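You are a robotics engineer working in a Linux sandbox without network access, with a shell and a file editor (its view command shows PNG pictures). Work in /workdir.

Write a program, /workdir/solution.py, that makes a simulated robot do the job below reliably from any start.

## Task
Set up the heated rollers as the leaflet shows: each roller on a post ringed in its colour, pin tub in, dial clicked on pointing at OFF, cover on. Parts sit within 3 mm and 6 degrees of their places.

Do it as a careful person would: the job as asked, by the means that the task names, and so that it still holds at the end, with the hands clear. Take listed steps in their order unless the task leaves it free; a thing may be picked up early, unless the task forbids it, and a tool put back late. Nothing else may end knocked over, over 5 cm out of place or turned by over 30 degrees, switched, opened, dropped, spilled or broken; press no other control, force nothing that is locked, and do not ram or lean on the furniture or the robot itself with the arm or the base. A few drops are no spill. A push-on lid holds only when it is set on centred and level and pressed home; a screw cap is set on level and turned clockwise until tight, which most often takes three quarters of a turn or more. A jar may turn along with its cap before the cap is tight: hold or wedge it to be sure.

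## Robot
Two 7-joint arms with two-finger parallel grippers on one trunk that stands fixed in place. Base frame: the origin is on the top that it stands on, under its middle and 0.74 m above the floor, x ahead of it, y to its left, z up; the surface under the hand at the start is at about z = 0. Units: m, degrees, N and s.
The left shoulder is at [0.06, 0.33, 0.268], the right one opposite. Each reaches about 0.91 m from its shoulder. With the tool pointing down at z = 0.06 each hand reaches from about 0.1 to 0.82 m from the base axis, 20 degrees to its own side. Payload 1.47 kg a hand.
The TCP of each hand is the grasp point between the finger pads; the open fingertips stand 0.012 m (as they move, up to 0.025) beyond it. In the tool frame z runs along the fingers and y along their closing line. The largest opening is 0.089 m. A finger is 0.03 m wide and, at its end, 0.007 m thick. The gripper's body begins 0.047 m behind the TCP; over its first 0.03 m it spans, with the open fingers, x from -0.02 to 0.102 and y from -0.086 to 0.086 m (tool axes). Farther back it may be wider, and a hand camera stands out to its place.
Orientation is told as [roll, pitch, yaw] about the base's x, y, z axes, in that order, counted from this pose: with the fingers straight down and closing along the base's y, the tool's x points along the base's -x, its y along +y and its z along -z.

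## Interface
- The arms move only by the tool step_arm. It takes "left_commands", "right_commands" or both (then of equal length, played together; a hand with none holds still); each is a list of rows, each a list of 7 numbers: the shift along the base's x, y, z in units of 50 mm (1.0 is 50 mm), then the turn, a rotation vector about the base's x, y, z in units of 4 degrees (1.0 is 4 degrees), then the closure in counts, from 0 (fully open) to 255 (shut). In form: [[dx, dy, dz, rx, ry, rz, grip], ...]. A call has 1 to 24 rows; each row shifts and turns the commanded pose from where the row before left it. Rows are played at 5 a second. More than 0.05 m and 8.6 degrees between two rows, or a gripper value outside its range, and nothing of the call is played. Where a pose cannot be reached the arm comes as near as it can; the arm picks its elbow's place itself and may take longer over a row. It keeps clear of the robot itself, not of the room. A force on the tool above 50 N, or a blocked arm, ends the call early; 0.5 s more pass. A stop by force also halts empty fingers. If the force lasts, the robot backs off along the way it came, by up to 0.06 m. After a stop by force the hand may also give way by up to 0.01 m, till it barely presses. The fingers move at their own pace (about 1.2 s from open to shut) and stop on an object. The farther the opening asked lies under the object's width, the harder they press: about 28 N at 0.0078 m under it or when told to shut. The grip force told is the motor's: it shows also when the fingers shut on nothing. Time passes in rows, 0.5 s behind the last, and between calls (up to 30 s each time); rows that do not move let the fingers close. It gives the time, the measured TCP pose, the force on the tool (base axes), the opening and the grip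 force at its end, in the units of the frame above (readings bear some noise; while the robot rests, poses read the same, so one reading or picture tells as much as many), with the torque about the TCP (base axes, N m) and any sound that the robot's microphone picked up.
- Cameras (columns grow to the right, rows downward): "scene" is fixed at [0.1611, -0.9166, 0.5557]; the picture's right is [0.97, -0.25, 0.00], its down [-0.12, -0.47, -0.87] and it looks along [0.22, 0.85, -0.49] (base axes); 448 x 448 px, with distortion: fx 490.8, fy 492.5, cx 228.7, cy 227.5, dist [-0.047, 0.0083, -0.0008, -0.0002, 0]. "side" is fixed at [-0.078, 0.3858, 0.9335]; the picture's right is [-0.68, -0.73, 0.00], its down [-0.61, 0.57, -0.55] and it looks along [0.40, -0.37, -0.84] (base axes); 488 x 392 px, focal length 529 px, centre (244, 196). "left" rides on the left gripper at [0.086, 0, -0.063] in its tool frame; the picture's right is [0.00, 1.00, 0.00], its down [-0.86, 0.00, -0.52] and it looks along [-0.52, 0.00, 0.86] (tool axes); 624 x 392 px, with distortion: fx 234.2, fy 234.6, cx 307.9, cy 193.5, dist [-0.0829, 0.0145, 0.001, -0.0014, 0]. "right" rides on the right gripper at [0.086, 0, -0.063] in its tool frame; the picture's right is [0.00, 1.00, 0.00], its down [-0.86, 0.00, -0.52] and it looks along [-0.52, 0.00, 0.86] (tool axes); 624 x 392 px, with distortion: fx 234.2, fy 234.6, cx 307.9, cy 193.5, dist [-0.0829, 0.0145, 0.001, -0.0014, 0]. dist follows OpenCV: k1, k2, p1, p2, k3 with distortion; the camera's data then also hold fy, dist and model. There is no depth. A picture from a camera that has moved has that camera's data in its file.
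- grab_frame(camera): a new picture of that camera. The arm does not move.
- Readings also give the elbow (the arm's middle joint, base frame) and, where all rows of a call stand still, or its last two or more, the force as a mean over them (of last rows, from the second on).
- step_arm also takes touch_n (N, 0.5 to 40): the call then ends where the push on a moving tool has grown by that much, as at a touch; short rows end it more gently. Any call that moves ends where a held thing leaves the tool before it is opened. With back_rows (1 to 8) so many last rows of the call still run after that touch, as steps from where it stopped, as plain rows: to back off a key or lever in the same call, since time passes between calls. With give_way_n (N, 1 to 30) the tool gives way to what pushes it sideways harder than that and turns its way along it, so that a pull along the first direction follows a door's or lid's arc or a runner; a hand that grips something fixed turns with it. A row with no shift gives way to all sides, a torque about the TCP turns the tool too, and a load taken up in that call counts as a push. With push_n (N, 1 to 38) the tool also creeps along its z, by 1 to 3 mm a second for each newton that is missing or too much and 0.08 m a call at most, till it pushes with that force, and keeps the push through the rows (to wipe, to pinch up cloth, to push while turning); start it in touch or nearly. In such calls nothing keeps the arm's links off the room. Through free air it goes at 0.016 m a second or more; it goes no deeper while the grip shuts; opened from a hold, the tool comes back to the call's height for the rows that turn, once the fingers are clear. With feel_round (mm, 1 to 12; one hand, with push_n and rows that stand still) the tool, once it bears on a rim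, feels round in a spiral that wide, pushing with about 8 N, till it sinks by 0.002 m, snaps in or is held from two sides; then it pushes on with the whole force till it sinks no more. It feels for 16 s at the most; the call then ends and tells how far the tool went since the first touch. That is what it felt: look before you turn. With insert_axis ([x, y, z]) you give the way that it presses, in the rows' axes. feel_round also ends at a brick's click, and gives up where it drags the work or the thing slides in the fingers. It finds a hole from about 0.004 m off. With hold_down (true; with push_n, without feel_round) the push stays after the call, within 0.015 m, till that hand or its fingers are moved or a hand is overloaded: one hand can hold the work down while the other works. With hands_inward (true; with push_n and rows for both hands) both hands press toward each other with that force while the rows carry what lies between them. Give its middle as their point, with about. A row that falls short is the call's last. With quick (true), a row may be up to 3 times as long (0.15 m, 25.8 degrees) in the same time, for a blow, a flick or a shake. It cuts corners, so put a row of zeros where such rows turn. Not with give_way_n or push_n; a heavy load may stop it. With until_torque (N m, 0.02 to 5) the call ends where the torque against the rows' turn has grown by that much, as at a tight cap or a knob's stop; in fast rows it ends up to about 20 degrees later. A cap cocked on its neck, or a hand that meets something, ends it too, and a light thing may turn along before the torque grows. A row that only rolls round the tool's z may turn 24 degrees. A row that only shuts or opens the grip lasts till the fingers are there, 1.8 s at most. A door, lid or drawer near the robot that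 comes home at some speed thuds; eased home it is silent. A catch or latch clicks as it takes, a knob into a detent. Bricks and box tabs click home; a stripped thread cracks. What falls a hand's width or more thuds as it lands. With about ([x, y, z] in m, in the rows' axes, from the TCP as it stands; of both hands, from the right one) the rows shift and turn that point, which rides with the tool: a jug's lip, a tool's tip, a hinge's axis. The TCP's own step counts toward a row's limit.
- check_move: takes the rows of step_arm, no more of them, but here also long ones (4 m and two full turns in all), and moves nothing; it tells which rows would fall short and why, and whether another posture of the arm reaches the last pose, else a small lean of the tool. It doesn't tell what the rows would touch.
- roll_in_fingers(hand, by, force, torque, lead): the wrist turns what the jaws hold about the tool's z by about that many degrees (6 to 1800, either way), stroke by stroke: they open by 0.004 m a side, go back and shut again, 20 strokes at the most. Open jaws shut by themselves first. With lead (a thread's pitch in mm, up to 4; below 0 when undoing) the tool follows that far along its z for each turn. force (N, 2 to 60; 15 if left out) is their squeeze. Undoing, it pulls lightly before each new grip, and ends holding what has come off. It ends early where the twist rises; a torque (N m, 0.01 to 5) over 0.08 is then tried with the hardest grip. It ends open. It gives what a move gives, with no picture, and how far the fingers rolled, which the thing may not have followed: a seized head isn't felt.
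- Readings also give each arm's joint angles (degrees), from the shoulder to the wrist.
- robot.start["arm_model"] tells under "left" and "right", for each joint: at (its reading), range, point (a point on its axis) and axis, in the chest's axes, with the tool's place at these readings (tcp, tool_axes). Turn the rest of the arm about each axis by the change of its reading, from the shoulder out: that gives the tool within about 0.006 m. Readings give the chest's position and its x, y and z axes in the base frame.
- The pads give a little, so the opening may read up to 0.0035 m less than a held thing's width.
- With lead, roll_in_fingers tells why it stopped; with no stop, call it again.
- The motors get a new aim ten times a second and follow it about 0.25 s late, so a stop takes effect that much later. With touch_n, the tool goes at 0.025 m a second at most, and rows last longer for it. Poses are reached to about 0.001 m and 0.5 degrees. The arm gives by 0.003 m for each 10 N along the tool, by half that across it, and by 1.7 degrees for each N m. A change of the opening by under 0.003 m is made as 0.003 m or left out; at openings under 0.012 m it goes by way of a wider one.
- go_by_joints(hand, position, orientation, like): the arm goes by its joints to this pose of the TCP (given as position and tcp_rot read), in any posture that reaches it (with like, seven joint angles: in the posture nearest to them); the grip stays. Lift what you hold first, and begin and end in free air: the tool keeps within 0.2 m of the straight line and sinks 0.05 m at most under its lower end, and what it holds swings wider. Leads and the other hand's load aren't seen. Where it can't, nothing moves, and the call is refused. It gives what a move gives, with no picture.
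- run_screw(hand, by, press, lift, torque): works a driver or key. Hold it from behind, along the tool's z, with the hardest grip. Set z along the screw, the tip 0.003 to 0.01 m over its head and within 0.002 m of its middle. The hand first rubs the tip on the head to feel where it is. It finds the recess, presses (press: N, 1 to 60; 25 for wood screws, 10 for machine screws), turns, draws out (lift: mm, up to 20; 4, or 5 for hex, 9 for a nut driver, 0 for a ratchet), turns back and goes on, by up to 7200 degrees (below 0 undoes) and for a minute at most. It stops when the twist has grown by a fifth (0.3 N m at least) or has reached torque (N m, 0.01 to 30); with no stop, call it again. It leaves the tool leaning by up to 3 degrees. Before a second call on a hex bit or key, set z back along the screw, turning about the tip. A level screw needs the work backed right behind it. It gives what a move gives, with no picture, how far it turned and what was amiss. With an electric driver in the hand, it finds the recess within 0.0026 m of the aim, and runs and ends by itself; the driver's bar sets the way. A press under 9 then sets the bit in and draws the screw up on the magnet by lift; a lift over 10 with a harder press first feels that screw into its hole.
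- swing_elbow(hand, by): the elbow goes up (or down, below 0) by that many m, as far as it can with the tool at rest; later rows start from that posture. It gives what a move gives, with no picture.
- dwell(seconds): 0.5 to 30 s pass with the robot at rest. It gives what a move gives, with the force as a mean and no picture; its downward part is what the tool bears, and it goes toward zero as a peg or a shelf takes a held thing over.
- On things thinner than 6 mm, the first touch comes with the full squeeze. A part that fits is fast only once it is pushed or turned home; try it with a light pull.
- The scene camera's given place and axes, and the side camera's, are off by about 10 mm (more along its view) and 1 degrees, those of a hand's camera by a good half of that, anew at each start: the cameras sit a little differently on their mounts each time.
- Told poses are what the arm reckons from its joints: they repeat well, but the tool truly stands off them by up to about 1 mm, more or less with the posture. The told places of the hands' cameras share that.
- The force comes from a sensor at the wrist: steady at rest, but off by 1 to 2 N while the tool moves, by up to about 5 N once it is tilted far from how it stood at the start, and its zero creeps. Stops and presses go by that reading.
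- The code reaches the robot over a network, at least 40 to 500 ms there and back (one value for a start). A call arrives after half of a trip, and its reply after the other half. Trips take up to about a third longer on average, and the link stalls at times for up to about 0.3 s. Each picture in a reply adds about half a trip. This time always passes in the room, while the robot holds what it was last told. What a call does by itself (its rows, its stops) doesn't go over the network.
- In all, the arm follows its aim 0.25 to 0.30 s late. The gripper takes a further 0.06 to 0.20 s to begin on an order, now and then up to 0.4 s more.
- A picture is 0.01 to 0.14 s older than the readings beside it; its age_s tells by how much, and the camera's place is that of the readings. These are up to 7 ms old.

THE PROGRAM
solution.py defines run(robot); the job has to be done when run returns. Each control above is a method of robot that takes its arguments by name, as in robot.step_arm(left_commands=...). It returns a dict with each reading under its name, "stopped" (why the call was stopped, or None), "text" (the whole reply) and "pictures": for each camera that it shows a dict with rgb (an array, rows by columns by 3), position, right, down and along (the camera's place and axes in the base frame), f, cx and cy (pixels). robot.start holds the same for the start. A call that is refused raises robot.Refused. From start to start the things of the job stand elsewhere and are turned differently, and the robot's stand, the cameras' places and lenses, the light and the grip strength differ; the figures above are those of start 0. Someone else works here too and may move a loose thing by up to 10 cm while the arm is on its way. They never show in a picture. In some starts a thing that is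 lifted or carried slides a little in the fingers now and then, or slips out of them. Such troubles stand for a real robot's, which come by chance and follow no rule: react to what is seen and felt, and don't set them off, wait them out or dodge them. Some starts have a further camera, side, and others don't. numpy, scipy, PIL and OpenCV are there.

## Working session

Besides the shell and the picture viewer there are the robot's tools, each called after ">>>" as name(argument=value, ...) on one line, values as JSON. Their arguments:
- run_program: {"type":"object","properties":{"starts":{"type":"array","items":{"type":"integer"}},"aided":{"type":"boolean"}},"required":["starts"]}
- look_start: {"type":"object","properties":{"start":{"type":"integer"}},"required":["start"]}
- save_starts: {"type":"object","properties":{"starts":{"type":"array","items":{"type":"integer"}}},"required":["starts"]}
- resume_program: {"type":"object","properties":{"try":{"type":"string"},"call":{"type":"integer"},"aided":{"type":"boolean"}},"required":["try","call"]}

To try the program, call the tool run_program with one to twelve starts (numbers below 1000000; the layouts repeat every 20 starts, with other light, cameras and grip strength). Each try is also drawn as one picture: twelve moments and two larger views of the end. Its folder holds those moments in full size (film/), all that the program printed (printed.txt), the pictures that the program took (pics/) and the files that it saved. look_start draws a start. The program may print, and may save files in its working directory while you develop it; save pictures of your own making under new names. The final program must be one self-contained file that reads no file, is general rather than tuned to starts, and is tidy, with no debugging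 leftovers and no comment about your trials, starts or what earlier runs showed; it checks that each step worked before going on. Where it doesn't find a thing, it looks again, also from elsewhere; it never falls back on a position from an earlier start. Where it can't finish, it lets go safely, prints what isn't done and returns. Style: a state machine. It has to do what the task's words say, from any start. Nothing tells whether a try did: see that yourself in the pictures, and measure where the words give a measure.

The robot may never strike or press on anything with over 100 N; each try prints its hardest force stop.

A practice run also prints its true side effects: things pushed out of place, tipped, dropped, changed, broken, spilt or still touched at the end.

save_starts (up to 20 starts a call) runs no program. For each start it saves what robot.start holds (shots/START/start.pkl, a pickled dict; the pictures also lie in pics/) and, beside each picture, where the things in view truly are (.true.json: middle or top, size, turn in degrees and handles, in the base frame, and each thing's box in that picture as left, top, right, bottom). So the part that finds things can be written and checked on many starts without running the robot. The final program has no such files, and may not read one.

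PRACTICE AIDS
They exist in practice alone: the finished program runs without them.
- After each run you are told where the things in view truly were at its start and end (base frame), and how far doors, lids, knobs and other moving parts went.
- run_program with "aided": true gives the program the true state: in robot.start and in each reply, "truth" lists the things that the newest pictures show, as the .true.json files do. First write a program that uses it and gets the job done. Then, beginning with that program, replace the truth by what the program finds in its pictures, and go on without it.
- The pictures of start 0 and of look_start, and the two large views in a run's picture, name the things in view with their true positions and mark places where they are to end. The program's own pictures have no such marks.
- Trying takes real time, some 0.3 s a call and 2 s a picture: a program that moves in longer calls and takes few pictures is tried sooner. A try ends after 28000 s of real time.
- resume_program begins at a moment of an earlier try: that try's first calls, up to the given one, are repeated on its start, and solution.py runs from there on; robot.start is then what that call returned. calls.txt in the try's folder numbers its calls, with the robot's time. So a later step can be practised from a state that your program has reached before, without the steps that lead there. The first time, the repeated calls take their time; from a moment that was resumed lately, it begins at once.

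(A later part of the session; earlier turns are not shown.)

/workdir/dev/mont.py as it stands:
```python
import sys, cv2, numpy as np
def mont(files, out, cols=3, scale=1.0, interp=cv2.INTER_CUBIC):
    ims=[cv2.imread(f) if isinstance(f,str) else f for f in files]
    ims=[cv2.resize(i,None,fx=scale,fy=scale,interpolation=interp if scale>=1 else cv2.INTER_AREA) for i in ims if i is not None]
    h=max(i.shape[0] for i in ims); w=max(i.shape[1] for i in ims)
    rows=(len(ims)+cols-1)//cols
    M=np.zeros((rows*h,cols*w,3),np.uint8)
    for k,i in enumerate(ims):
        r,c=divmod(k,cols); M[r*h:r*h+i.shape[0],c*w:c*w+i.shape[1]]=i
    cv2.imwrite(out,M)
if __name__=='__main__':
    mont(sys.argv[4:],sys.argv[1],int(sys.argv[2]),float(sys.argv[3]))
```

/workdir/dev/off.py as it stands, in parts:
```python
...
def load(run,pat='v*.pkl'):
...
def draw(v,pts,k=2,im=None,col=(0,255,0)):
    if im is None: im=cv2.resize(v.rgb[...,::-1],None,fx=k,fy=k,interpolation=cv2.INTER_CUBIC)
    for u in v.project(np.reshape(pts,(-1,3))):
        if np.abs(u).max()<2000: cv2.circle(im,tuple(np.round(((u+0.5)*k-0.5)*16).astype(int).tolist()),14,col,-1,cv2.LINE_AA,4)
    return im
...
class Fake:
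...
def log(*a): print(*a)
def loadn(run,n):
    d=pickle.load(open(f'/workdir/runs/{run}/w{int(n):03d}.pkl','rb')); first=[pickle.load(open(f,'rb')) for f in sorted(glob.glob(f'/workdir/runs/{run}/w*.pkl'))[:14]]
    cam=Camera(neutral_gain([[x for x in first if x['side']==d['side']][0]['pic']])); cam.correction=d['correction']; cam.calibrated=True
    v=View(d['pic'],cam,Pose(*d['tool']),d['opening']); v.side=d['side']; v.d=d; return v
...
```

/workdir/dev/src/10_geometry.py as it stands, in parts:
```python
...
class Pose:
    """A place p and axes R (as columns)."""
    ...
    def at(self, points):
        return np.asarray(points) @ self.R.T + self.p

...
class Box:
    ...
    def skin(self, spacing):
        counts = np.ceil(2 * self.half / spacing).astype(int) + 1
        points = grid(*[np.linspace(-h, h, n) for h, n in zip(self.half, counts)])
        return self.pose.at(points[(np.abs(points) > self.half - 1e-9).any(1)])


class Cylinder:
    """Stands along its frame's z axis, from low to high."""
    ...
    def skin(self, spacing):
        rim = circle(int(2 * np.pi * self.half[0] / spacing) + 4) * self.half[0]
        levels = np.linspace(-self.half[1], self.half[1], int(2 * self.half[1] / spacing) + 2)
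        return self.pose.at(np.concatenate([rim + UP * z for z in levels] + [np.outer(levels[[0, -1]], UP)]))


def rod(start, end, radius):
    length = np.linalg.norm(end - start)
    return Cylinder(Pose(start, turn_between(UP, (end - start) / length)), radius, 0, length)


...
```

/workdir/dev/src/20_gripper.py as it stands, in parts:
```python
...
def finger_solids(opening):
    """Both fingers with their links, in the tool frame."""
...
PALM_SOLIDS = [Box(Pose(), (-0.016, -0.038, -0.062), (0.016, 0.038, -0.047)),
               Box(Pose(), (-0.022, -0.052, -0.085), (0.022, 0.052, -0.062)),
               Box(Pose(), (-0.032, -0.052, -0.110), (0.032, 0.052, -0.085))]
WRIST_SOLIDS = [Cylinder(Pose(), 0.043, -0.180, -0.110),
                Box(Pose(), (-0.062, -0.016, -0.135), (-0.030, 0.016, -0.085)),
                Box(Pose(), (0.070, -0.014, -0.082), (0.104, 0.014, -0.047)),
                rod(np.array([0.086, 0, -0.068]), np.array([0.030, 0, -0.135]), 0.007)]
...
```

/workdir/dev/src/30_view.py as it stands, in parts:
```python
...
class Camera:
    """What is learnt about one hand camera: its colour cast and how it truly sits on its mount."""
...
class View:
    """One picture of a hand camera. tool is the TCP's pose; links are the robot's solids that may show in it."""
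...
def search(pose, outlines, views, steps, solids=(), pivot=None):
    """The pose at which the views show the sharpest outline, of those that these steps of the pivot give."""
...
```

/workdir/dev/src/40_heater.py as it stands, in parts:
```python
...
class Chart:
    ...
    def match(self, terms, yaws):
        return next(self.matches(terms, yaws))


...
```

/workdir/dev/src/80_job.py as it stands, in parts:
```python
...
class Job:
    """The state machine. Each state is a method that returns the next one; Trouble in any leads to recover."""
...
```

```bash
cd /workdir/dev; cat > t25.py <<'E'
from off import *
import matplotlib; 
E
python -c "import matplotlib; print(matplotlib.__version__)"; cat > t25.py <<'E'
from off import *
job=Job(Fake(7)); L=job.arms[1]; print(L.chain.shoulder, Job(Fake(16)).arms[1].chain.shoulder)
S=np.concatenate([s.skin(0.003) for s in finger_solids(0.040)+PALM_SOLIDS+WRIST_SOLIDS])
# for every (direction, z) cell around the column: the least radius reached by an accepted pose
ok=[];no=[]
for r in ('016_start7','016_start16'):
    for d in pickle.load(open(f'/workdir/runs/{r}/oracle.pkl','rb')):
        t=d['text']; P=Pose(d['p'],d['R']).at(S)-(0.06,0.33,0)
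        (ok if 'every row' in t or 'another posture' in t else no).append((d,P))
P=np.concatenate([p for d,p in ok]); a=np.degrees(np.arctan2(P[:,1],P[:,0])); r=np.hypot(P[:,0],P[:,1])
print('     ',*['%4d'%x for x in range(-130,0,10)])
for z in np.arange(0.03,0.26,0.02):
    print('%.2f '%z,*['%4d'%(1000*r[(np.abs(a-x)<5)&(np.abs(P[:,2]-z)<0.01)].min(initial=0.999)) for x in range(-130,0,10)])
print('refused, nearest points')
for d,P in sorted(no,key=lambda x:-np.hypot(x[1][:,0],x[1][:,1]).min())[:40]:
    r=np.hypot(P[:,0],P[:,1]); i=r.argmin(); print(d['side'][0],d['tilt'],d['az'],'r %.3f a %.0f z %.3f'%(r[i],np.degrees(np.arctan2(P[i,1],P[i,0])),P[i,2]),S[i])
E
OMP_NUM_THREADS=1 python t25.py; sed -n 1,40p probe_ref.py
```

```text
[0.0601 0.3298 0.268 ] [0.06   0.3301 0.2678]
      -130 -120 -110 -100  -90  -80  -70  -60  -50  -40  -30  -20  -10
0.03   999  999  999  999  999  191  188  999  999  999  999  999  999
0.05   999   75   77  104   74   68   78   77  120   78   96  999  999
0.07   999   77   76  103   70   68   77   73   77   79   88  999  999
0.09   999   90   87  116   91   81   88   83  120   86   90  105  999
0.11   140  104   99  107   98   93   89   90  114   92   91  100  128
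0.13   142  115  108  104  103   92   92   93   98   95   94   95  110
0.15   999  120  113  109  109   92   92   87   85   87   95   96  116
0.17   999  120   86   83   83   88   77   69   65   69   79   91  999
0.19   999  133   89   86   86   92   79   71   67   72   81   96  999
0.21   999  999  101   98   97  125   85   77   72   76   88  999  999
0.23   999  999  144  108  108  130  102   77   78   77  106  999  999
0.25   999  999  161  143  143  136  108  104  105  104  111  999  999
refused, nearest points
r -30 150 r 0.079 a -36 z 0.060 [-0.016  -0.027   0.0239]
r -30 165 r 0.076 a -40 z 0.065 [-0.016  -0.027   0.0239]
l -30 165 r 0.076 a -40 z 0.065 [-0.016  -0.027   0.0239]
l 75 15 r 0.076 a -46 z 0.073 [0.016  0.027  0.0239]
r 45 345 r 0.074 a -53 z 0.181 [ 0.104  0.014 -0.047]
l 45 345 r 0.074 a -53 z 0.181 [ 0.104  0.014 -0.047]
r 45 0 r 0.074 a -45 z 0.068 [0.016  0.027  0.0239]
r -45 180 r 0.074 a -45 z 0.068 [-0.016  -0.027   0.0239]
l 45 0 r 0.074 a -45 z 0.068 [0.016  0.027  0.0239]
l -45 180 r 0.074 a -45 z 0.068 [-0.016  -0.027   0.0239]
r 60 15 r 0.074 a -48 z 0.071 [0.016  0.027  0.0239]
l 60 15 r 0.074 a -48 z 0.071 [0.016  0.027  0.0239]
r -30 165 r 0.073 a -41 z 0.060 [-0.016  -0.027   0.0239]
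l -30 165 r 0.073 a -41 z 0.060 [-0.016  -0.027   0.0239]
l 75 15 r 0.073 a -40 z 0.066 [0.008  0.0335 0.0149]
r 45 15 r 0.073 a -51 z 0.068 [0.016  0.027  0.0239]
r -45 195 r 0.073 a -51 z 0.068 [-0.016  -0.027   0.0239]
l 45 15 r 0.073 a -51 z 0.068 [0.016  0.027  0.0239]
l -45 195 r 0.073 a -51 z 0.068 [-0.016  -0.027   0.0239]
r -30 180 r 0.072 a -46 z 0.065 [-0.016  -0.027   0.0239]
l -30 180 r 0.072 a -46 z 0.065 [-0.016  -0.027   0.0239]
r -30 90 r 0.072 a -58 z 0.060 [-0.016   0.027   0.0239]
l -30 90 r 0.072 a -58 z 0.060 [-0.016   0.027   0.0239]
r -30 75 r 0.072 a -54 z 0.065 [-0.016   0.027   0.0239]
l -30 75 r 0.072 a -54 z 0.065 [-0.016   0.027   0.0239]
r 60 15 r 0.072 a -41 z 0.066 [0.008  0.0335 0.0149]
l 60 15 r 0.072 a -41 z 0.066 [0.008  0.0335 0.0149]
r 30 15 r 0.071 a -42 z 0.069 [0.008  0.0335 0.0149]
l 30 15 r 0.071 a -42 z 0.069 [0.008  0.0335 0.0149]
r -30 195 r 0.071 a -42 z 0.069 [-0.008  -0.0335  0.0149]
l -30 195 r 0.071 a -42 z 0.069 [-0.008  -0.0335  0.0149]
r 45 0 r 0.071 a -47 z 0.064 [0.016  0.027  0.0239]
r -45 180 r 0.071 a -47 z 0.064 [-0.016  -0.027   0.0239]
l 45 0 r 0.071 a -47 z 0.064 [0.016  0.027  0.0239]
l -45 180 r 0.071 a -47 z 0.064 [-0.016  -0.027   0.0239]
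r 45 345 r 0.071 a -55 z 0.176 [ 0.104  0.014 -0.047]
l 45 345 r 0.071 a -55 z 0.176 [ 0.104  0.014 -0.047]
l 75 30 r 0.071 a -42 z 0.068 [0.008  0.0335 0.0149]
r 45 15 r 0.071 a -43 z 0.065 [0.008  0.0335 0.0149]
r -45 195 r 0.071 a -43 z 0.065 [-0.008  -0.0335  0.0149]
def carry(job):
    R=job.arm
    def go(q):
        q=np.radians(q); return R.go(q,R.chain.pose(q))
    def tilts(A,B):
        r=R.chain.forward(np.radians(np.linspace(A,B,21)))[1]; t=np.degrees(np.arccos(-r[:,2,2])); return 'tilt %.0f %.0f max %.0f'%(t[0],t[-1],t.max())
    print(R.side,np.degrees(R.posture).round())
    for B in ([30,-12,0,112,0,80,0],[30,-12,0,112,40,50,0],[30,-12,0,112,60,20,0],[30,-12,0,112,80,5,0],[30,-12,0,112,90,-5,0],[30,-12,0,112,100,-20,0],[30,-12,0,112,110,-30,0],[30,-12,0,112,60,20,0],[30,-12,0,112,90,-5,0],[30,-12,0,112,80,5,0],[30,-12,0,112,0,80,0],
              [30,-12,0,140,0,50,0],[30,-12,0,140,0,10,0],[30,-12,0,140,0,-10,0],[30,-12,0,140,0,20,0],[30,-12,0,140,60,20,0],[30,-12,0,140,120,-20,0],[30,-12,0,140,160,-50,0],[30,-12,0,140,0,50,0],[30,-12,0,112,60,40,0],[30,-12,0,112,-60,40,0]):
        A=np.degrees(R.posture).round(); print(A[3:6],'->',B[3:6],tilts(A,B),go(B),np.degrees(R.posture).round()[2:6])
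Job.carry=carryTraceback (most recent call last):
  File "<string>", line 1, in <module>
    import matplotlib; print(matplotlib.__version__)
    ^^^^^^^^^^^^^^^^^
ModuleNotFoundError: No module named 'matplotlib'
```

```bash
cd /workdir/dev; for s in 1 3 4; do echo == $s; t=$(grep -n "PLAN dial" ../runs/015_start$s/log.txt | head -1 | sed 's/.*\[\([0-9]*\)\] PLAN.*/\1/'); W=150 ./lg 015_start$s $t $((t+75)) "LOOK\|go_b\|STATE\|heater sup\| step . [0-9]*  \[" ; done; grep "seated?" ../runs/015_start4/log.txt | tail -32 | cut -c1-150
```

```text
== 1
[737] seated? pin tub sup 0.75 [10] False [0.0731 0.625  0.2395] [-0.0015  0.0016 79.5248]
[737] PLAN dial [ 0.2649 -0.4465  0.008 ] tilt 0 right phi 15 cost 4.2 seat
[749] refit sup 0.82 [34] [0.0038 0.2828 0.0284] [ 0.0011 -0.0022  0.    ] ev 1.4
[749] mark [ 0.  -0.  -0.4]
[754]   step r 13 {'touch_n': 4} [0.261, -0.4479, 0.0405] [0.2, 15.1, -154.2] F [0.0, 0.0, 0.2] w 0.0437   
[774] SHUN
[774] TROUBLE there is no way to carry the dial
[785] hold firm * [20] [20] [ 2.4 -1.   0.6] [0.  0.2 0. ]
[785] hold slid  [20] [20] [ 2.4 -1.1  0.9] [ 0.  -0.2  0. ]
[785] mark [ 0.0021 -0.0037  0.7402]
[785] TRUEHOLD dial before [1.2 0.7 1.1] after [-1.2  1.7  0.5] tilt true 0 before 0 after 0 
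[792]   step r 14 {'touch_n': 3} [0.1242, -0.1231, 0.0319] [-0.1, 14.5, -45.2] F [0.2, -0.3, 1.7] w 0.0336  TOUCH 14
== 3
[925] seated? pin tub sup 0.67 [10] False [0.8044 1.0432 0.0741] [ -0.0031   0.0012 -36.8015]
[925] PLAN dial [ 0.2668 -0.5578  0.008 ] tilt 0 right phi 0 cost 1.2 seat
[934] refit sup 0.88 [34] [-0.5331 -1.3799  0.0288] [ 0.0026 -0.0017 -0.0001] ev 1.3
[934] mark [ 0.     -0.     -1.3745]
[940]   step r 13 {'touch_n': 4} [0.2665, -0.5594, 0.0348] [0.1, 0.2, 5.9] F [-1.0, 0.1, 0.4] w 0.0435   
[952] hold firm * [17] [20] [-0.9  0.8 -0.4] [-0.  -0.1 -0. ]
[952] hold slid  [17] [21] [-1.2  0.9  0.5] [-0.  -4.8  0. ]
[952] mark [-0.0003 -0.0005  0.2477]
[952] TRUEHOLD dial before [-0.6 -0.1 -0.6] after [ 0.4 -0.9 -0.2] tilt true 0 before 0 after 0 
[956] hold firm * [20] [21] [-0.1  0.7 -0.2] [-0.  -0.1 -0. ]
[956] hold slid  [20] [21] [-0.   0.6  0.9] [-0. -7. -0.]
[956] mark [-0.0001  0.0002 -0.1235]
[956] TRUEHOLD dial before [ 0.3 -1.  -0.1] after [ 0.4 -1.7  0.2] tilt true 1 before 0 after 0 
[960]   step r 10 {'touch_n': 12} [0.3826, -0.2123, 0.0787] [-0.3, 0.5, 57.8] F [-1.3, 0.1, 1.2] w 0.0335  TOUCH 7
[960] height 0.00944889496641714
[965]   step r 3 {'push_n': 10, 'feel_round': 5, 'insert_axis': [0, 0, -1]} [0.3825, -0.2126, 0.0705] [0.2, -0.4, 57.8] F [-1.2, -0.1, 1.7] w 0.0335  
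[965] height 0.0012488949664171273
[968]   step r 12 {'touch_n': 25} [0.3828, -0.2115, 0.067] [0.0, -0.2, 57.8] F [-7.3, -0.7, 17.7] w 0.0333   {'heard': 'snap'}
[975] seated? dial sup 0.97 [34] True [-0.146   0.3975 -0.5797] [ 0.0004  0.0011 -3.9186]
== 4
[618] seated? pin tub sup 0.75 [11] False [ 0.657 -1.101  0.277] [  -0.0015    0.0044 -141.6789]
[618] PLAN dial [ 0.235  -0.5529  0.008 ] tilt 0 right phi 0 cost 1.7 seat
[628] refit sup 0.76 [34] [-0.8976 -1.8789  0.0456] [ 0.004  -0.0003  0.    ] ev 1.2
[628] mark [-0.      0.     -0.8508]
[632]   step r 13 {'touch_n': 4} [0.2345, -0.5558, 0.0348] [0.1, -0.2, 57.2] F [0.0, -0.4, -0.3] w 0.0436   
[643] hold firm * [21] [22] [-0.7 -1.1 -0.5] [ 0.  -0.2  0. ]
[643] hold slid  [20] [21] [-0.4 -1.2 -0.4] [ 0.  -3.9 -0. ]
[643] mark [-0.0005  0.0019  0.2952]
[643] TRUEHOLD dial before [-2.1  0.6 -0.9] after [-1.4  1.7 -0.4] tilt true 0 before 0 after 0 
[646] hold firm * [21] [21] [ 0.1 -0.  -0.2] [ 0.  -0.1  0. ]
[646] hold slid  [20] [20] [ 0.6 -0.  -0.5] [-0.  -1.3  0. ]
[646] mark [-0.0002  0.0003  0.1821]
[646] TRUEHOLD dial before [-0.8  2.  -0. ] after [-0.9  2.   0.2] tilt true 0 before 0 after 0 
[649]   step r 10 {'touch_n': 12} [0.398, -0.1879, 0.0782] [-0.1, 0.2, -60.0] F [0.3, -0.3, -0.1] w 0.0337  TOUCH 9
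[649] height 0.008988261396534789
[652]   step r 3 {'push_n': 10, 'feel_round': 5, 'insert_axis': [0, 0, -1]} [0.3973, -0.1872, 0.0702] [-0.1, 0.2, -60.0] F [-0.2, -0.3, 1.0] w 0.0337 
[652] height 0.0009882613965347814
[656]   step r 12 {'touch_n': 25} [0.3982, -0.1877, 0.0667] [-0.2, 0.2, -60.0] F [-10.3, -3.0, 19.4] w 0.0337   
[659] TROUBLE the right hand did not arrive (None)
[682] heater [ 0.2736 -0.1375 -0.0001] [ 1.     -0.0042] 0.973973973973974 [ 0.0057 -0.0015 -0.0099  0.0007 -0.0016 -0.0045]
[794] seated? dial sup 1.00 [34 34  0 34 34] True [-0.0086  0.0494 -1.0813] [ 0.002  -0.     13.4356]
[851] seated? pink roller sup 0.92 [ 5 37 38 16 24 35  0 35 36 35  4 34 35] True [ 0.6706 -0.1324 -0.4665] [ 0.0099 -0.0096 92.2551]
[851] seated? pink roller sup 0.89 [36 30 40 36 14 25 26 28 36 35  0 35 36] True [-0.4013  0.3481 -0.4773] [ 0.0116 -0.0161 71.8446]
[851] seated? pink roller sup 0.89 [ 0 36 36  0 22  6  1 35 35 34  6 34 35] True [ 0.2029  0.3557 -0.5   ] [ -0.0002  -0.0011 -16.6233]
[851] seated? purple roller sup 0.92 [35 35 26 39 35 35 35  0 35  4  0 33  0] True [-0.4568  0.4178 -0.1192] [ 0.0044 -0.0104 46.7345]
[851] seated? purple roller sup 0.89 [34 36 35 35 26 30  5 35  4  9  0 35 29] True [ 0.7032 -0.2166 -0.2507] [ 0.0013 -0.0042 35.3578]
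[851] seated? purple roller sup 0.91 [34 36 36 36 36 34  0 29 35 33  0 33  5] True [ 0.2905 -0.4015 -0.3609] [ 0.0034 -0.0108 35.1675]
[851] seated? purple roller sup 0.93 [10 37 35 34 35 21 17 35 23 19  0 25 31] True [ 0.5345 -0.2602 -0.251 ] [ 0.0103 -0.0114 84.2999]
[851] seated? teal roller sup 0.96 [17 36 14 34 35  0 32 35  0  0  0  4  0] True [0.0813 0.2263 0.398 ] [ -0.0005  -0.0033 -16.608 ]
[851] seated? teal roller sup 0.92 [34 36 35 17 36  0 34 35 19  2  0 31  0] True [ 0.206  -0.0626  0.2053] [  -0.004    -0.001  -149.9306]
[851] seated? teal roller sup 0.95 [35 29  7  9 41  2  0 11 34  0  0 32  0] True [ 0.2802 -0.141  -0.2708] [ 0.0011 -0.0024 48.6354]
[851] seated? teal roller sup 0.93 [35 16 35 35 37 27 34 35 30  0  0 32  0] True [-0.1218 -0.3005 -0.175 ] [ 0.0031 -0.0042 73.5223]
[851] seated? pin tub sup 0.82 [12  3 12 11 13  7 13  0 12  6  3  0  8] True [ 0.9694 -0.5407 -0.2191] [  -0.0037    0.007  -123.944 ]
[851] seated? dial sup 0.99 [34 34  0 34 34 34 34 34 34  0  0  0  0] True [-0.0508  0.0042 -1.0666] [ 0.0036  0.0001 12.8989]
[910] seated? dial sup 1.00 [34] True [-0.5741  0.0863  0.1554] [-0.0009 -0.0005 -0.1526]
[929] seated? pink roller sup 0.84 [ 2 41 36  9 21] True [ 0.3391 -0.5786  0.6124] [  0.0145  -0.0064 133.1559]
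[929] seated? pink roller sup 0.97 [32 36 36 36 18] True [-0.7247  0.1895  0.2222] [  0.0034  -0.0003 169.3288]
[929] seated? pink roller sup 0.96 [ 0 38 35 12 30] True [ 0.5156 -0.0519  0.8804] [ 0.0035 -0.0045 76.6078]
[929] seated? purple roller sup 0.95 [35 15 31 38 36] True [-0.5089  0.4454  0.0952] [ -0.0042  -0.0097 -46.4511]
[929] seated? purple roller sup 0.86 [32 38 35 36 33] True [ 0.5568 -0.1954  0.398 ] [  0.0148  -0.007  130.2845]
[929] seated? purple roller sup 0.91 [35 36 35 35 36] True [ 0.1392 -0.3129  0.3361] [ 0.004  -0.0035 97.8539]
[929] seated? purple roller sup 0.99 [ 7 36 35 35 35] True [ 0.7269 -0.4209  0.4413] [  0.0113  -0.0094 101.119 ]
[929] seated? teal roller sup 0.96 [24 35 18  0 35] True [0.4085 0.3184 0.6563] [ -0.0046  -0.0052 -82.8539]
[929] seated? teal roller sup 1.00 [35 35 17  0 37] True [ 0.3422 -0.0656  0.2824] [ -0.0033  -0.0093 -38.6608]
[929] seated? teal roller sup 0.90 [35 20 30 29 40] True [ 0.1097 -0.0514  0.3257] [ -0.005   -0.0048 -90.8176]
[929] seated? teal roller sup 0.99 [35 35 25 37 35] True [-0.0895  0.0245  0.1396] [ 0.0021 -0.0136 18.5861]
[929] seated? pin tub sup 0.93 [11 13 12 12 13] True [ 1.0824 -0.3617 -0.8399] [  -0.0005    0.0048 -166.3679]
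[929] seated? dial sup 0.99 [34  0 34 34 34] True [-0.0828  0.1867 -0.7703] [-0.0003  0.0016  0.5585]
[962] seated? cover sup 0.83 [60] True [0.1146 0.378  0.1357] [-0.0024 -0.0039 -0.1761]
[982] seated? pin tub sup 0.82 [11 13 11 12 13] True [ 1.296  -0.1326 -0.5862] [  -0.0018    0.0049 -138.1364]
[982] seated? dial sup 1.00 [34 15 34 34 34] True [-0.1669  0.1904 -0.502 ] [0.0021 0.0014 1.3976]
[982] seated? cover sup 0.81 [60 60 58 60 52] True [ 0.9705  0.5161 -0.5572] [-0.0158  0.0076 -0.2434]
```

```bash
cd /workdir/dev; cat > t26.py <<'E'
from off import *
import re
for run,t0,t1 in (('015_start3',925,1000),('015_start4',618,680),('015_start4',850,915),('015_start1',737,960)):
    print(run)
    for line in open(f'/workdir/runs/{run}/log.txt'):
        m=re.match(r'\[(\d+)\] LOOK (\d+) (\w+) (\w+)',line)
        if m and t0<=int(m[1])<=t1:
            try: T=pickle.load(open(f'/workdir/runs/{run}/t{int(m[2]):03d}.pkl','rb'))
            except: continue
            D=[t for t in T if 'dial' in t['name']]; H=[t for t in T if t['name']=='roller heater']
            d=pickle.load(open(f'/workdir/runs/{run}/w{int(m[2]):03d}.pkl','rb')); R=d['tool'][1]
            if D and d['tool'][0][2]<0.22: print(m[1],m[2],D[0]['centre'],'yaw',D[0]['yaw'],'tilt',D[0]['tilt'],'H',H and (H[0]['centre'],H[0]['yaw']),'toolyaw %.1f'%np.degrees(np.arctan2(R[1,1],R[0,1])))
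E
OMP_NUM_THREADS=1 python t26.py; W=150 ./lg 015_start4 852 912 "LOOK\|go_b\|STATE\|heater sup\| step . [0-9]*  \[";  W=150 ./lg 015_start1 890 960 "LOOK\|go_b\|STATE\|heater sup\|seated\| step . [0-9]*  \["
```

```text
015_start3
925 71 [0.267, -0.56, 0.017] yaw -56.0 tilt 0 H ([0.262, -0.155, 0.051], -4.0) toolyaw 161.4
934 72 [0.267, -0.56, 0.017] yaw -56.0 tilt 0 H ([0.262, -0.155, 0.051], -4.0) toolyaw 95.9
952 73 [0.382, -0.211, 0.138] yaw -4.0 tilt 0 H ([0.262, -0.155, 0.051], -4.0) toolyaw 147.8
956 74 [0.383, -0.212, 0.069] yaw -5.0 tilt 1 H ([0.262, -0.155, 0.051], -4.0) toolyaw 147.3
975 75 [0.382, -0.212, 0.051] yaw -8.0 tilt 0 H ([0.262, -0.155, 0.051], -4.0) toolyaw 147.3
015_start4
618 71 [0.236, -0.555, 0.017] yaw 116.0 tilt 0 H ([0.275, -0.138, 0.051], 0.0) toolyaw 89.8
628 72 [0.236, -0.555, 0.017] yaw 116.0 tilt 0 H ([0.275, -0.138, 0.051], 0.0) toolyaw 147.2
643 73 [0.399, -0.189, 0.138] yaw 0.0 tilt 0 H ([0.275, -0.138, 0.051], 0.0) toolyaw 31.0
646 74 [0.399, -0.188, 0.069] yaw -1.0 tilt 0 H ([0.275, -0.138, 0.051], 0.0) toolyaw 30.0
015_start4
871 110 [0.398, -0.188, 0.051] yaw 13.0 tilt 0 H ([0.275, -0.138, 0.051], 0.0) toolyaw -107.2
883 111 [0.399, -0.189, 0.138] yaw 3.0 tilt 1 H ([0.274, -0.138, 0.051], 0.0) toolyaw -120.1
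886 112 [0.398, -0.189, 0.07] yaw 0.0 tilt 1 H ([0.274, -0.138, 0.051], 0.0) toolyaw -123.3
910 113 [0.398, -0.189, 0.051] yaw 0.0 tilt 0 H ([0.274, -0.138, 0.051], 0.0) toolyaw -123.9
015_start1
737 67 [0.266, -0.447, 0.017] yaw 161.0 tilt 0 H ([0.343, -0.087, 0.051], -87.0) toolyaw 152.8
749 68 [0.266, -0.447, 0.017] yaw 161.0 tilt 0 H ([0.343, -0.087, 0.051], -87.0) toolyaw -64.4
785 69 [0.119, -0.119, 0.058] yaw -89.0 tilt 0 H ([0.343, -0.087, 0.051], -87.0) toolyaw 45.3
890 83 [0.121, -0.12, 0.009] yaw -90.0 tilt 0 H ([0.343, -0.087, 0.051], -87.0) toolyaw 121.4
911 84 [0.298, -0.214, 0.138] yaw -87.0 tilt 0 H ([0.343, -0.087, 0.051], -87.0) toolyaw 123.7
915 85 [0.298, -0.214, 0.07] yaw -87.0 tilt 0 H ([0.343, -0.087, 0.051], -87.0) toolyaw 123.7
[871] refit sup 0.97 [34] [-0.1972  0.0879  0.112 ] [-0.1441 -0.2716 -0.0037] ev 1.3
[871] mark [ 0.     -0.0004  0.0317]
[876]   step r 13 {'touch_n': 4} [0.3925, -0.1871, 0.0726] [-0.9, 14.8, 163.1] F [0.0, -0.6, -0.1] w 0.0436   
[883] hold firm * [19] [20] [1.1 0.5 0.2] [-0.   0.1 -0. ]
[883] hold slid  [19] [20] [1.4 0.5 0.3] [-0. -1. -0.]
[883] mark [-0.0045  0.0028  2.9847]
[883] TRUEHOLD dial before [ 2.8 -0.4 -0.2] after [ 1.6 -0.9 -0.4] tilt true 1 before 0 after 0 SLIDE
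[886] hold firm * [19] [19] [ 0.2  0.2 -0.1] [-0. -0. -0.]
[886] hold slid  [19] [19] [ 0.7  0.2 -0.5] [-0.  -0.4 -0. ]
[886] mark [0.0027 0.0019 0.5998]
[886] TRUEHOLD dial before [ 1.8 -0.6 -0.4] after [ 1.6 -0.8 -0.3] tilt true 1 before 0 after 0 
[889]   step r 10 {'touch_n': 12} [0.3928, -0.1855, 0.0744] [0.3, 14.8, 146.3] F [0.5, -0.5, 0.4] w 0.0328   
[890]   step r 2 {'touch_n': 8} [0.3927, -0.1857, 0.0741] [-0.3, 14.9, 146.2] F [-2.1, -0.3, 7.1] w 0.0328   
[890] height 0.0009429042190627901
[893]   step r 11 {'touch_n': 25} [0.3936, -0.1862, 0.0706] [0.0, 15.0, 145.9] F [0.2, -0.9, 3.4] w 0.0324  TOUCH 11
[903]   step r 24 {'touch_n': 30} [0.4046, -0.1929, 0.0872] [0.0, 14.6, 146.5] F [-0.6, -0.7, 2.1] w 0.0  TOUCH 21
[910] seated? dial sup 1.00 [34] True [-0.5741  0.0863  0.1554] [-0.0009 -0.0005 -0.1526]
[890] refit sup 0.97 [34] [0.3755 0.8857 0.0029] [ 0.0018 -0.0004  0.    ] ev 1.3
[890] mark [-0.      0.     -1.0162]
[896]   step l 13 {'touch_n': 4} [0.1216, -0.1179, 0.028] [0.1, 0.0, 31.4] F [-0.3, -0.1, 0.0] w 0.0441   
[911] hold firm * [14] [20] [ 0.8  1.1 -0. ] [-0.  -0.1 -0. ]
[911] hold slid  [15] [21] [1.7 1.  0.6] [-0.  -9.5  0. ]
[911] mark [-0.0024 -0.0009  0.3695]
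[911] TRUEHOLD dial before [ 1.4  0.1 -0.8] after [ 0.6 -1.1 -0.8] tilt true 0 before 0 after 0 
[915] hold firm * [17] [19] [ 0.2  0.1 -0.3] [-0.  -0.1 -0. ]
[915] hold slid  [18] [19] [ 0.6  0.1 -0.1] [-0.  -4.8 -0. ]
[915] mark [-0.0012  0.0008  0.2554]
[915] TRUEHOLD dial before [ 0.9 -0.5 -0.7] after [ 0.7 -0.6 -0.4] tilt true 0 before 0 after 0 
[920]   step l 10 {'touch_n': 12} [0.3009, -0.2137, 0.079] [0.1, 0.4, 33.2] F [-0.1, 0.7, 0.6] w 0.0336  TOUCH 10
[920] height 0.009414336255433628
[923]   step l 3 {'push_n': 10, 'feel_round': 5, 'insert_axis': [0, 0, -1]} [0.3009, -0.2129, 0.0708] [-0.4, 0.6, 33.2] F [-0.2, 0.3, 1.6] w 0.0336  s
[923] height 0.001214336255433629
[927]   step l 12 {'touch_n': 25} [0.3013, -0.2136, 0.0699] [0.3, 0.2, 33.2] F [-4.6, 11.9, 18.6] w 0.0336   
[931] TROUBLE the left hand did not arrive (None)
```

```bash
cd /workdir/dev; for s in 2 3 5; do echo == $s; grep "PLAN pink\|SHUN\|REFUSED\|check\|TROUBLE" ../runs/015_start$s/log.txt | python -c "
import sys,re
n=0
for l in sys.stdin:
    m=re.search(r\"'hand': '(\w+)', 'position': \[(.*?)\].*'like': \[(.*?)\]\} (.*)\",l)
    if m: l=l[:6]+' REF '+m[1][0]+' '+str([round(float(x),2) for x in m[2].split(',')])+str([round(float(x)) for x in m[3].split(',')])+' '+m[4][-70:]
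    print(l.strip()[:190]); n+=1
    if n>48: break
"; done
```

```text
== 2
[83] PLAN pink roller [0.422  0.3499 0.008 ] tilt 0 left phi 0 cost 0.5 seat
[151] PLAN pink roller [0.3582 0.1912 0.0081] tilt 0 left phi 0 cost 0.5 seat
[196] PLAN pink roller [0.2208 0.3858 0.019 ] tilt 90 left phi 75 cost 7.7 [0.54 0.21 0.  ]
[206]  REF l [0.18, 0.42, 0.2][-102, -25, 27, 152, -154, -70, -108] it found no way there; nothing moved
[206]  REF l [0.18, 0.42, 0.2][-102, -25, 27, 152, -154, -70, -108] it found no way there; nothing moved
[215]  REF l [0.18, 0.42, 0.2][-102, -25, 27, 152, -154, -70, -108] it found no way there; nothing moved
[215]  REF l [0.18, 0.42, 0.2][-102, -25, 27, 152, -154, -70, -108] it found no way there; nothing moved
[223]  REF l [0.18, 0.42, 0.2][-102, -25, 27, 152, -154, -70, -108] it found no way there; nothing moved
[223] SHUN
[223] PLAN pink roller [0.2208 0.3858 0.019 ] tilt 90 left phi -75 cost 8.1 [0.574 0.21  0.019]
[228]  REF l [0.18, 0.42, 0.2][-102, -25, 27, 152, -154, -70, 72] it found no way there; nothing moved
[236]  REF l [0.18, 0.42, 0.2][-102, -25, 27, 152, -154, -70, 72] it found no way there; nothing moved
[236]  REF l [0.18, 0.42, 0.2][-102, -25, 27, 152, -154, -70, 72] it found no way there; nothing moved
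[245]  REF l [0.18, 0.42, 0.2][-102, -25, 27, 152, -154, -70, 72] it found no way there; nothing moved
[245]  REF l [0.18, 0.42, 0.2][-102, -25, 27, 152, -154, -70, 72] it found no way there; nothing moved
[253]  REF l [0.18, 0.42, 0.2][-102, -25, 27, 152, -154, -70, 72] it found no way there; nothing moved
[253] SHUN
[253] PLAN pink roller [0.2208 0.3858 0.019 ] tilt 90 left phi 90 cost 8.6 [0.574 0.21  0.019]
[272] TROUBLE the fingers met something on their way to the pink roller
[373] PLAN pink roller [0.2202 0.386  0.0212] tilt 92 left phi -105 cost 8.1 [0.574 0.21  0.019]
[394] SHUN
[394] TROUBLE there is no way to carry the pink roller
[395]  REF l [0.59, 0.37, 0.41][12, -20, -10, 133, 82, 7, 164] it found no way there; nothing moved
[395]  REF l [0.59, 0.37, 0.41][12, -20, -10, 133, 82, 7, 164] it found no way there; nothing moved
[395] SHUN
[395] TROUBLE there is no way to carry the pink roller
[397]  REF l [0.59, 0.37, 0.41][12, -20, -10, 133, 82, 7, 164] it found no way there; nothing moved
[397]  REF l [0.59, 0.37, 0.41][12, -20, -10, 133, 82, 7, 164] it found no way there; nothing moved
[400]  REF l [0.59, 0.26, 0.44][19, -19, 0, 128, 96, -6, 104] it found no way there; nothing moved
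[400]  REF l [0.59, 0.26, 0.44][19, -19, 0, 128, 96, -7, 104] it found no way there; nothing moved
[400]  REF l [0.64, 0.24, 0.54][15, -12, 0, 112, 87, 2, 132] it found no way there; nothing moved
[400]  REF l [0.64, 0.2, 0.54][19, -12, 0, 112, 87, 2, 99] it found no way there; nothing moved
[403]  REF l [0.59, 0.26, 0.44][19, -19, 0, 128, 96, -7, 104] it found no way there; nothing moved
[403]  REF l [0.59, 0.26, 0.44][18, -19, 0, 128, 96, -6, 104] it found no way there; nothing moved
[403]  REF l [0.64, 0.25, 0.54][15, -12, 0, 112, 87, 2, 131] it found no way there; nothing moved
[403]  REF l [0.64, 0.2, 0.54][19, -12, 0, 112, 87, 2, 99] it found no way there; nothing moved
[404]  REF l [0.59, 0.26, 0.44][18, -19, 0, 128, 96, -6, 104] it found no way there; nothing moved
[404] SHUN
[404] TROUBLE there is no way to carry the pink roller
[521] PLAN pink roller [0.2211 0.3855 0.019 ] tilt 90 left phi 105 cost 8.7 [0.574 0.21  0.019]
[542] SHUN
[542] TROUBLE there is no way to carry the pink roller
[546]  REF l [0.58, 0.6, 0.55][-18, -12, 0, 112, 85, -6, -69] it found no way there; nothing moved
[546]  REF l [0.59, 0.58, 0.54][-19, -12, 1, 112, 87, 1, -13] it found no way there; nothing moved
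[548]  REF l [0.47, 0.75, 0.55][-36, -12, 0, 112, 85, -6, -69] it found no way there; nothing moved
[548] SHUN
[548] TROUBLE there is no way to carry the pink roller
[550]  REF l [0.57, 0.5, 0.45][5, -20, -12, 128, 90, -7, -69] it found no way there; nothing moved
[550]  REF l [0.5, 0.72, 0.54][-33, -12, -1, 112, 87, 1, -12] it found no way there; nothing moved
== 3
[104] PLAN pink roller [0.4218 0.2504 0.008 ] tilt 0 left phi 0 cost 1.6 seat
[179] PLAN pink roller [0.3616 0.1443 0.0079] tilt 0 left phi 0 cost 0.5 seat
[231] PLAN pink roller [0.2124 0.2501 0.019 ] tilt 90 left phi -90 cost 7.3 [0.574 0.21  0.019]
[237] SHUN
[237] PLAN pink roller [0.2124 0.2501 0.019 ] tilt 90 left phi -120 cost 7.9 [0.544 0.12  0.019]
[241] SHUN
[241] PLAN pink roller [0.2124 0.2501 0.019 ] tilt 90 left phi 105 cost 8.0 [0.574 0.21  0.019]
[245] SHUN
[245] PLAN pink roller [0.2124 0.2501 0.019 ] tilt 90 left phi 120 cost 8.1 [0.544 0.12  0.019]
[248] SHUN
[248] PLAN pink roller [0.2124 0.2501 0.019 ] tilt 90 left phi -90 cost 8.6 [0.574 0.21  0.019]
[252] SHUN
[256] SHUN
[260] SHUN
[263] SHUN
[267] SHUN
[271] SHUN
[274] SHUN
[278] SHUN
[282] SHUN
[286] SHUN
[290] SHUN
[294] SHUN
[338] PLAN pink roller [0.2124 0.2501 0.019 ] tilt 90 left phi -120 cost 8.7 [0.184 0.12  0.019]
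[379] PLAN pink roller [0.184 0.12  0.019] tilt 90 left phi -30 cost 5.3 seat
[385] SHUN
[385] PLAN pink roller [0.184 0.12  0.019] tilt 90 left phi 60 cost 6.2 seat
[393] SHUN
[393] PLAN pink roller [0.184 0.12  0.019] tilt 90 left phi -60 cost 6.7 seat
[401] SHUN
[401] PLAN pink roller [0.184 0.12  0.019] tilt 90 left phi 90 cost 7.0 seat
[408] SHUN
[408] PLAN pink roller [0.184 0.12  0.019] tilt 90 right phi 90 cost 7.2 seat
== 5
[94] PLAN pink roller [0.4211 0.2992 0.0081] tilt 0 left phi 0 cost 0.5 seat
[164] PLAN pink roller [0.3735 0.1636 0.0081] tilt 0 left phi 0 cost 0.4 seat
```

```bash
cd /workdir/dev; python - <<'E'
import cv2,numpy as np,glob,pickle
a=cv2.imread('/workdir/shots/16/pics/000_scene.png'); b=cv2.imread('/workdir/shots/7/pics/000_scene.png')
cv2.imwrite('/workdir/view/b.png',cv2.resize(np.hstack([a,b]),None,fx=1.5,fy=1.5,interpolation=cv2.INTER_CUBIC))
for s in range(20):
    st=pickle.load(open(f'/workdir/shots/{s}/start.pkl','rb')); print(s,st['chest position'],st['arm_model']['left']['point'][0],end=' | ')
E
```

```text
0 [-0.0001, 0.0, 0.268] [0.06, 0.33, 0.0] | 1 [0.0002, -0.0002, 0.268] [0.06, 0.33, 0.0] | 2 [-0.0001, -0.0002, 0.2681] [0.06, 0.33, 0.0] | 3 [-0.0001, 0.0, 0.2678] [0.06, 0.33, 0.0] | 4 [-0.0001, -0.0001, 0.268] [0.06, 0.33, 0.0] | 5 [-0.0001, 0.0001, 0.2679] [0.06, 0.33, 0.0] | 6 [-0.0, -0.0001, 0.268] [0.06, 0.33, 0.0] | 7 [-0.0, -0.0002, 0.268] [0.06, 0.33, 0.0] | 8 [-0.0001, 0.0001, 0.268] [0.06, 0.33, 0.0] | 9 [-0.0002, -0.0, 0.268] [0.06, 0.33, 0.0] | 10 [0.0001, 0.0, 0.268] [0.06, 0.33, 0.0] | 11 [-0.0001, -0.0002, 0.2681] [0.06, 0.33, 0.0] | 12 [0.0001, 0.0001, 0.2679] [0.06, 0.33, 0.0] | 13 [0.0001, -0.0, 0.268] [0.06, 0.33, 0.0] | 14 [-0.0001, 0.0001, 0.2679] [0.06, 0.33, 0.0] | 15 [-0.0001, 0.0002, 0.2681] [0.06,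 0.33, 0.0] | 16 [0.0, 0.0001, 0.2678] [0.06, 0.33, 0.0] | 17 [-0.0001, -0.0, 0.268] [0.06, 0.33, 0.0] | 18 [0.0, -0.0001, 0.2681] [0.06, 0.33, 0.0] | 19 [0.0002, 0.0001, 0.2678] [0.06, 0.33, 0.0] | 
```

View /workdir/view/b.png

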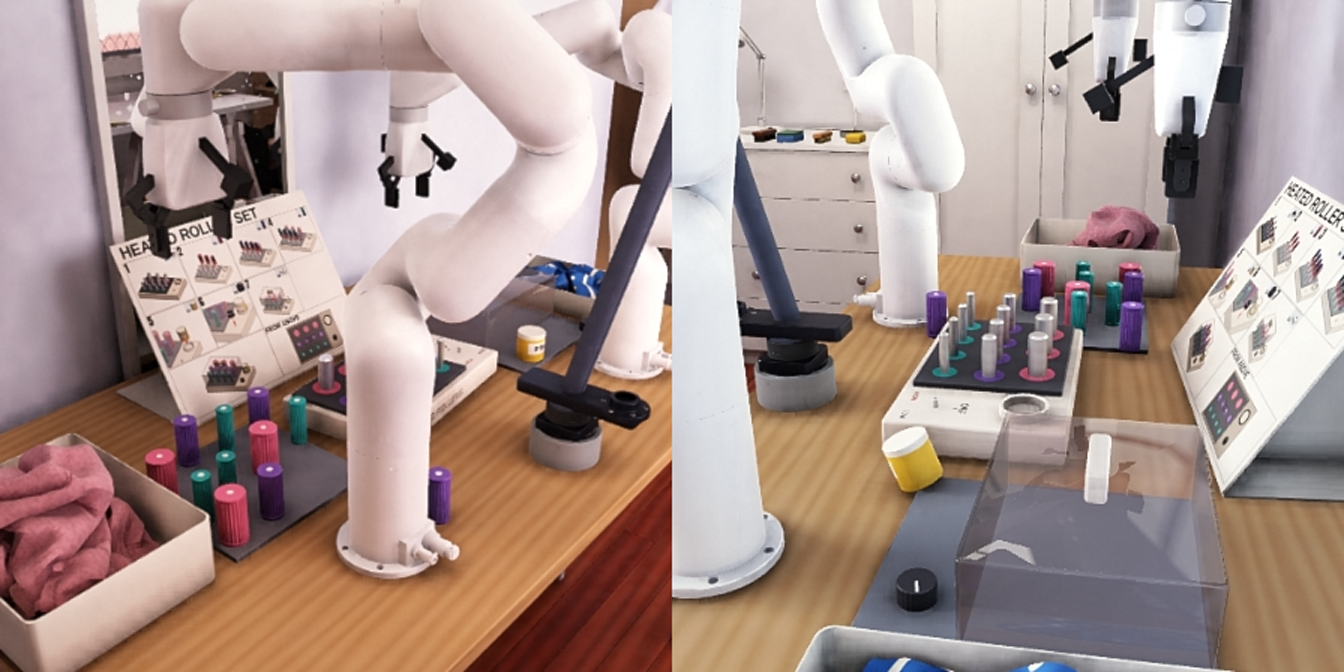

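View /workdir/view/a.png

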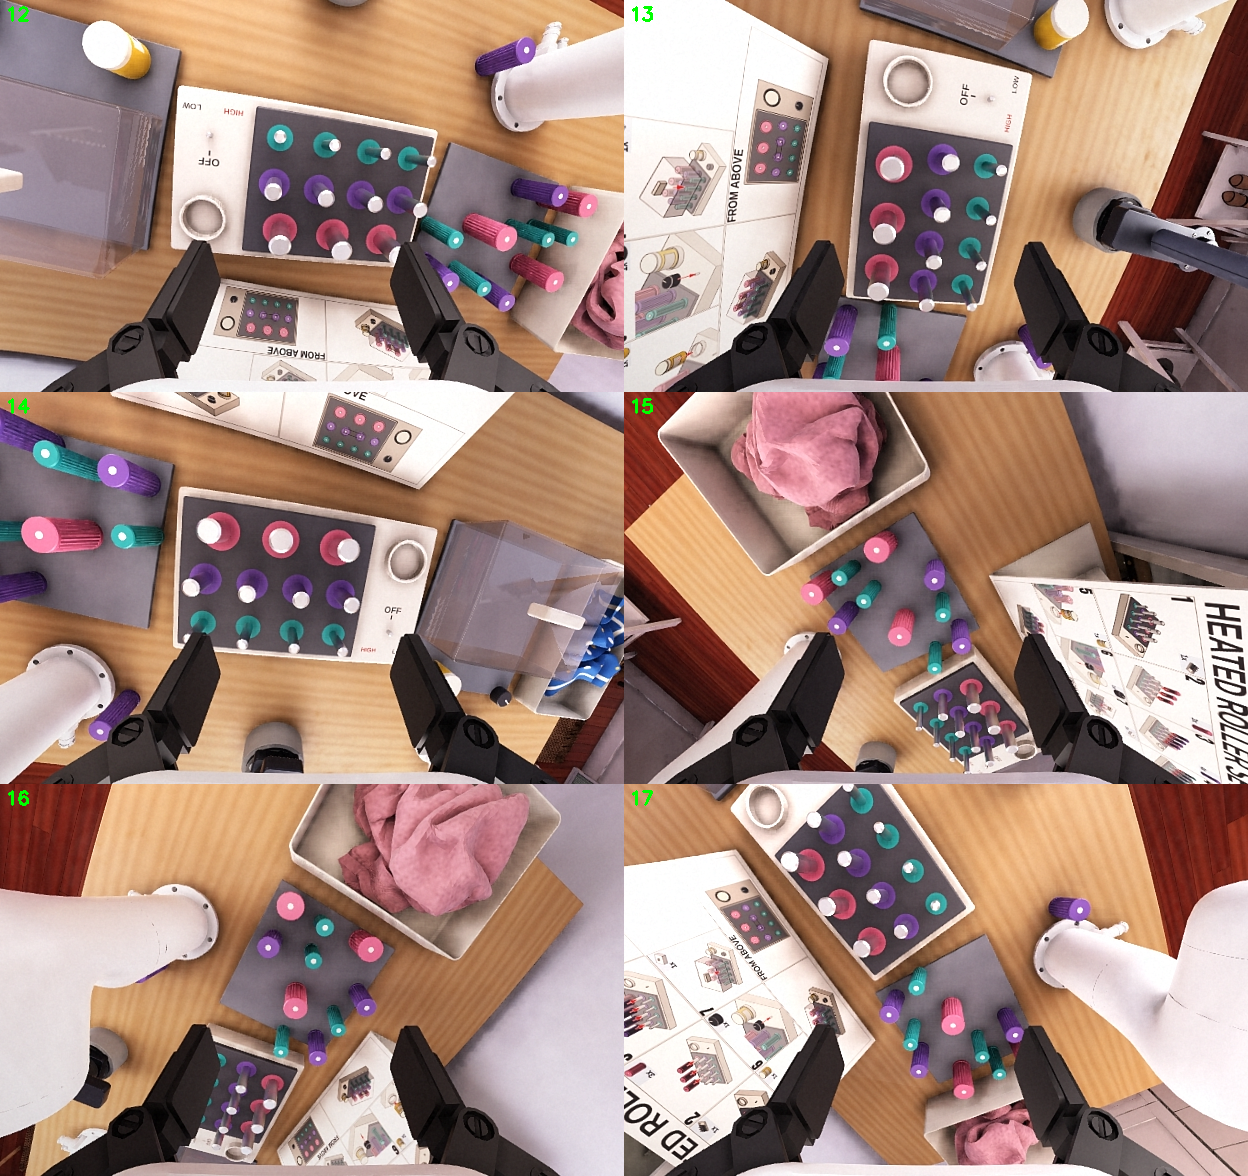

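```bash
cd /workdir/dev; cat > t27.py <<'E'
from off import *
S=[Cylinder(Pose(),0.06,0,0.12),rod(np.array([0,0,0.12]),np.array([-0.1,0,0.5]),0.02)]
P=np.concatenate([s.skin(0.02) for s in S]); ims=[]
for s,c in ((16,'scene'),(7,'scene'),(0,'scene')):
    pic=pickle.load(open(f'/workdir/shots/{s}/start.pkl','rb'))['pictures'][c]; v=View(pic,Camera(np.ones(3)),Pose(),0.08); ims.append(cv2.resize(draw(v,P,2),(600,600)))
a=np.hstack(ims); ims=[]
for n in (13,14): ims.append(cv2.resize(draw(loadn('010_start16',n),P,2),(900,565)))
cv2.imwrite('/workdir/view/a.png',np.vstack([a,np.hstack(ims)]))
E
OMP_NUM_THREADS=1 python t27.py
```

```text
(no output)
```

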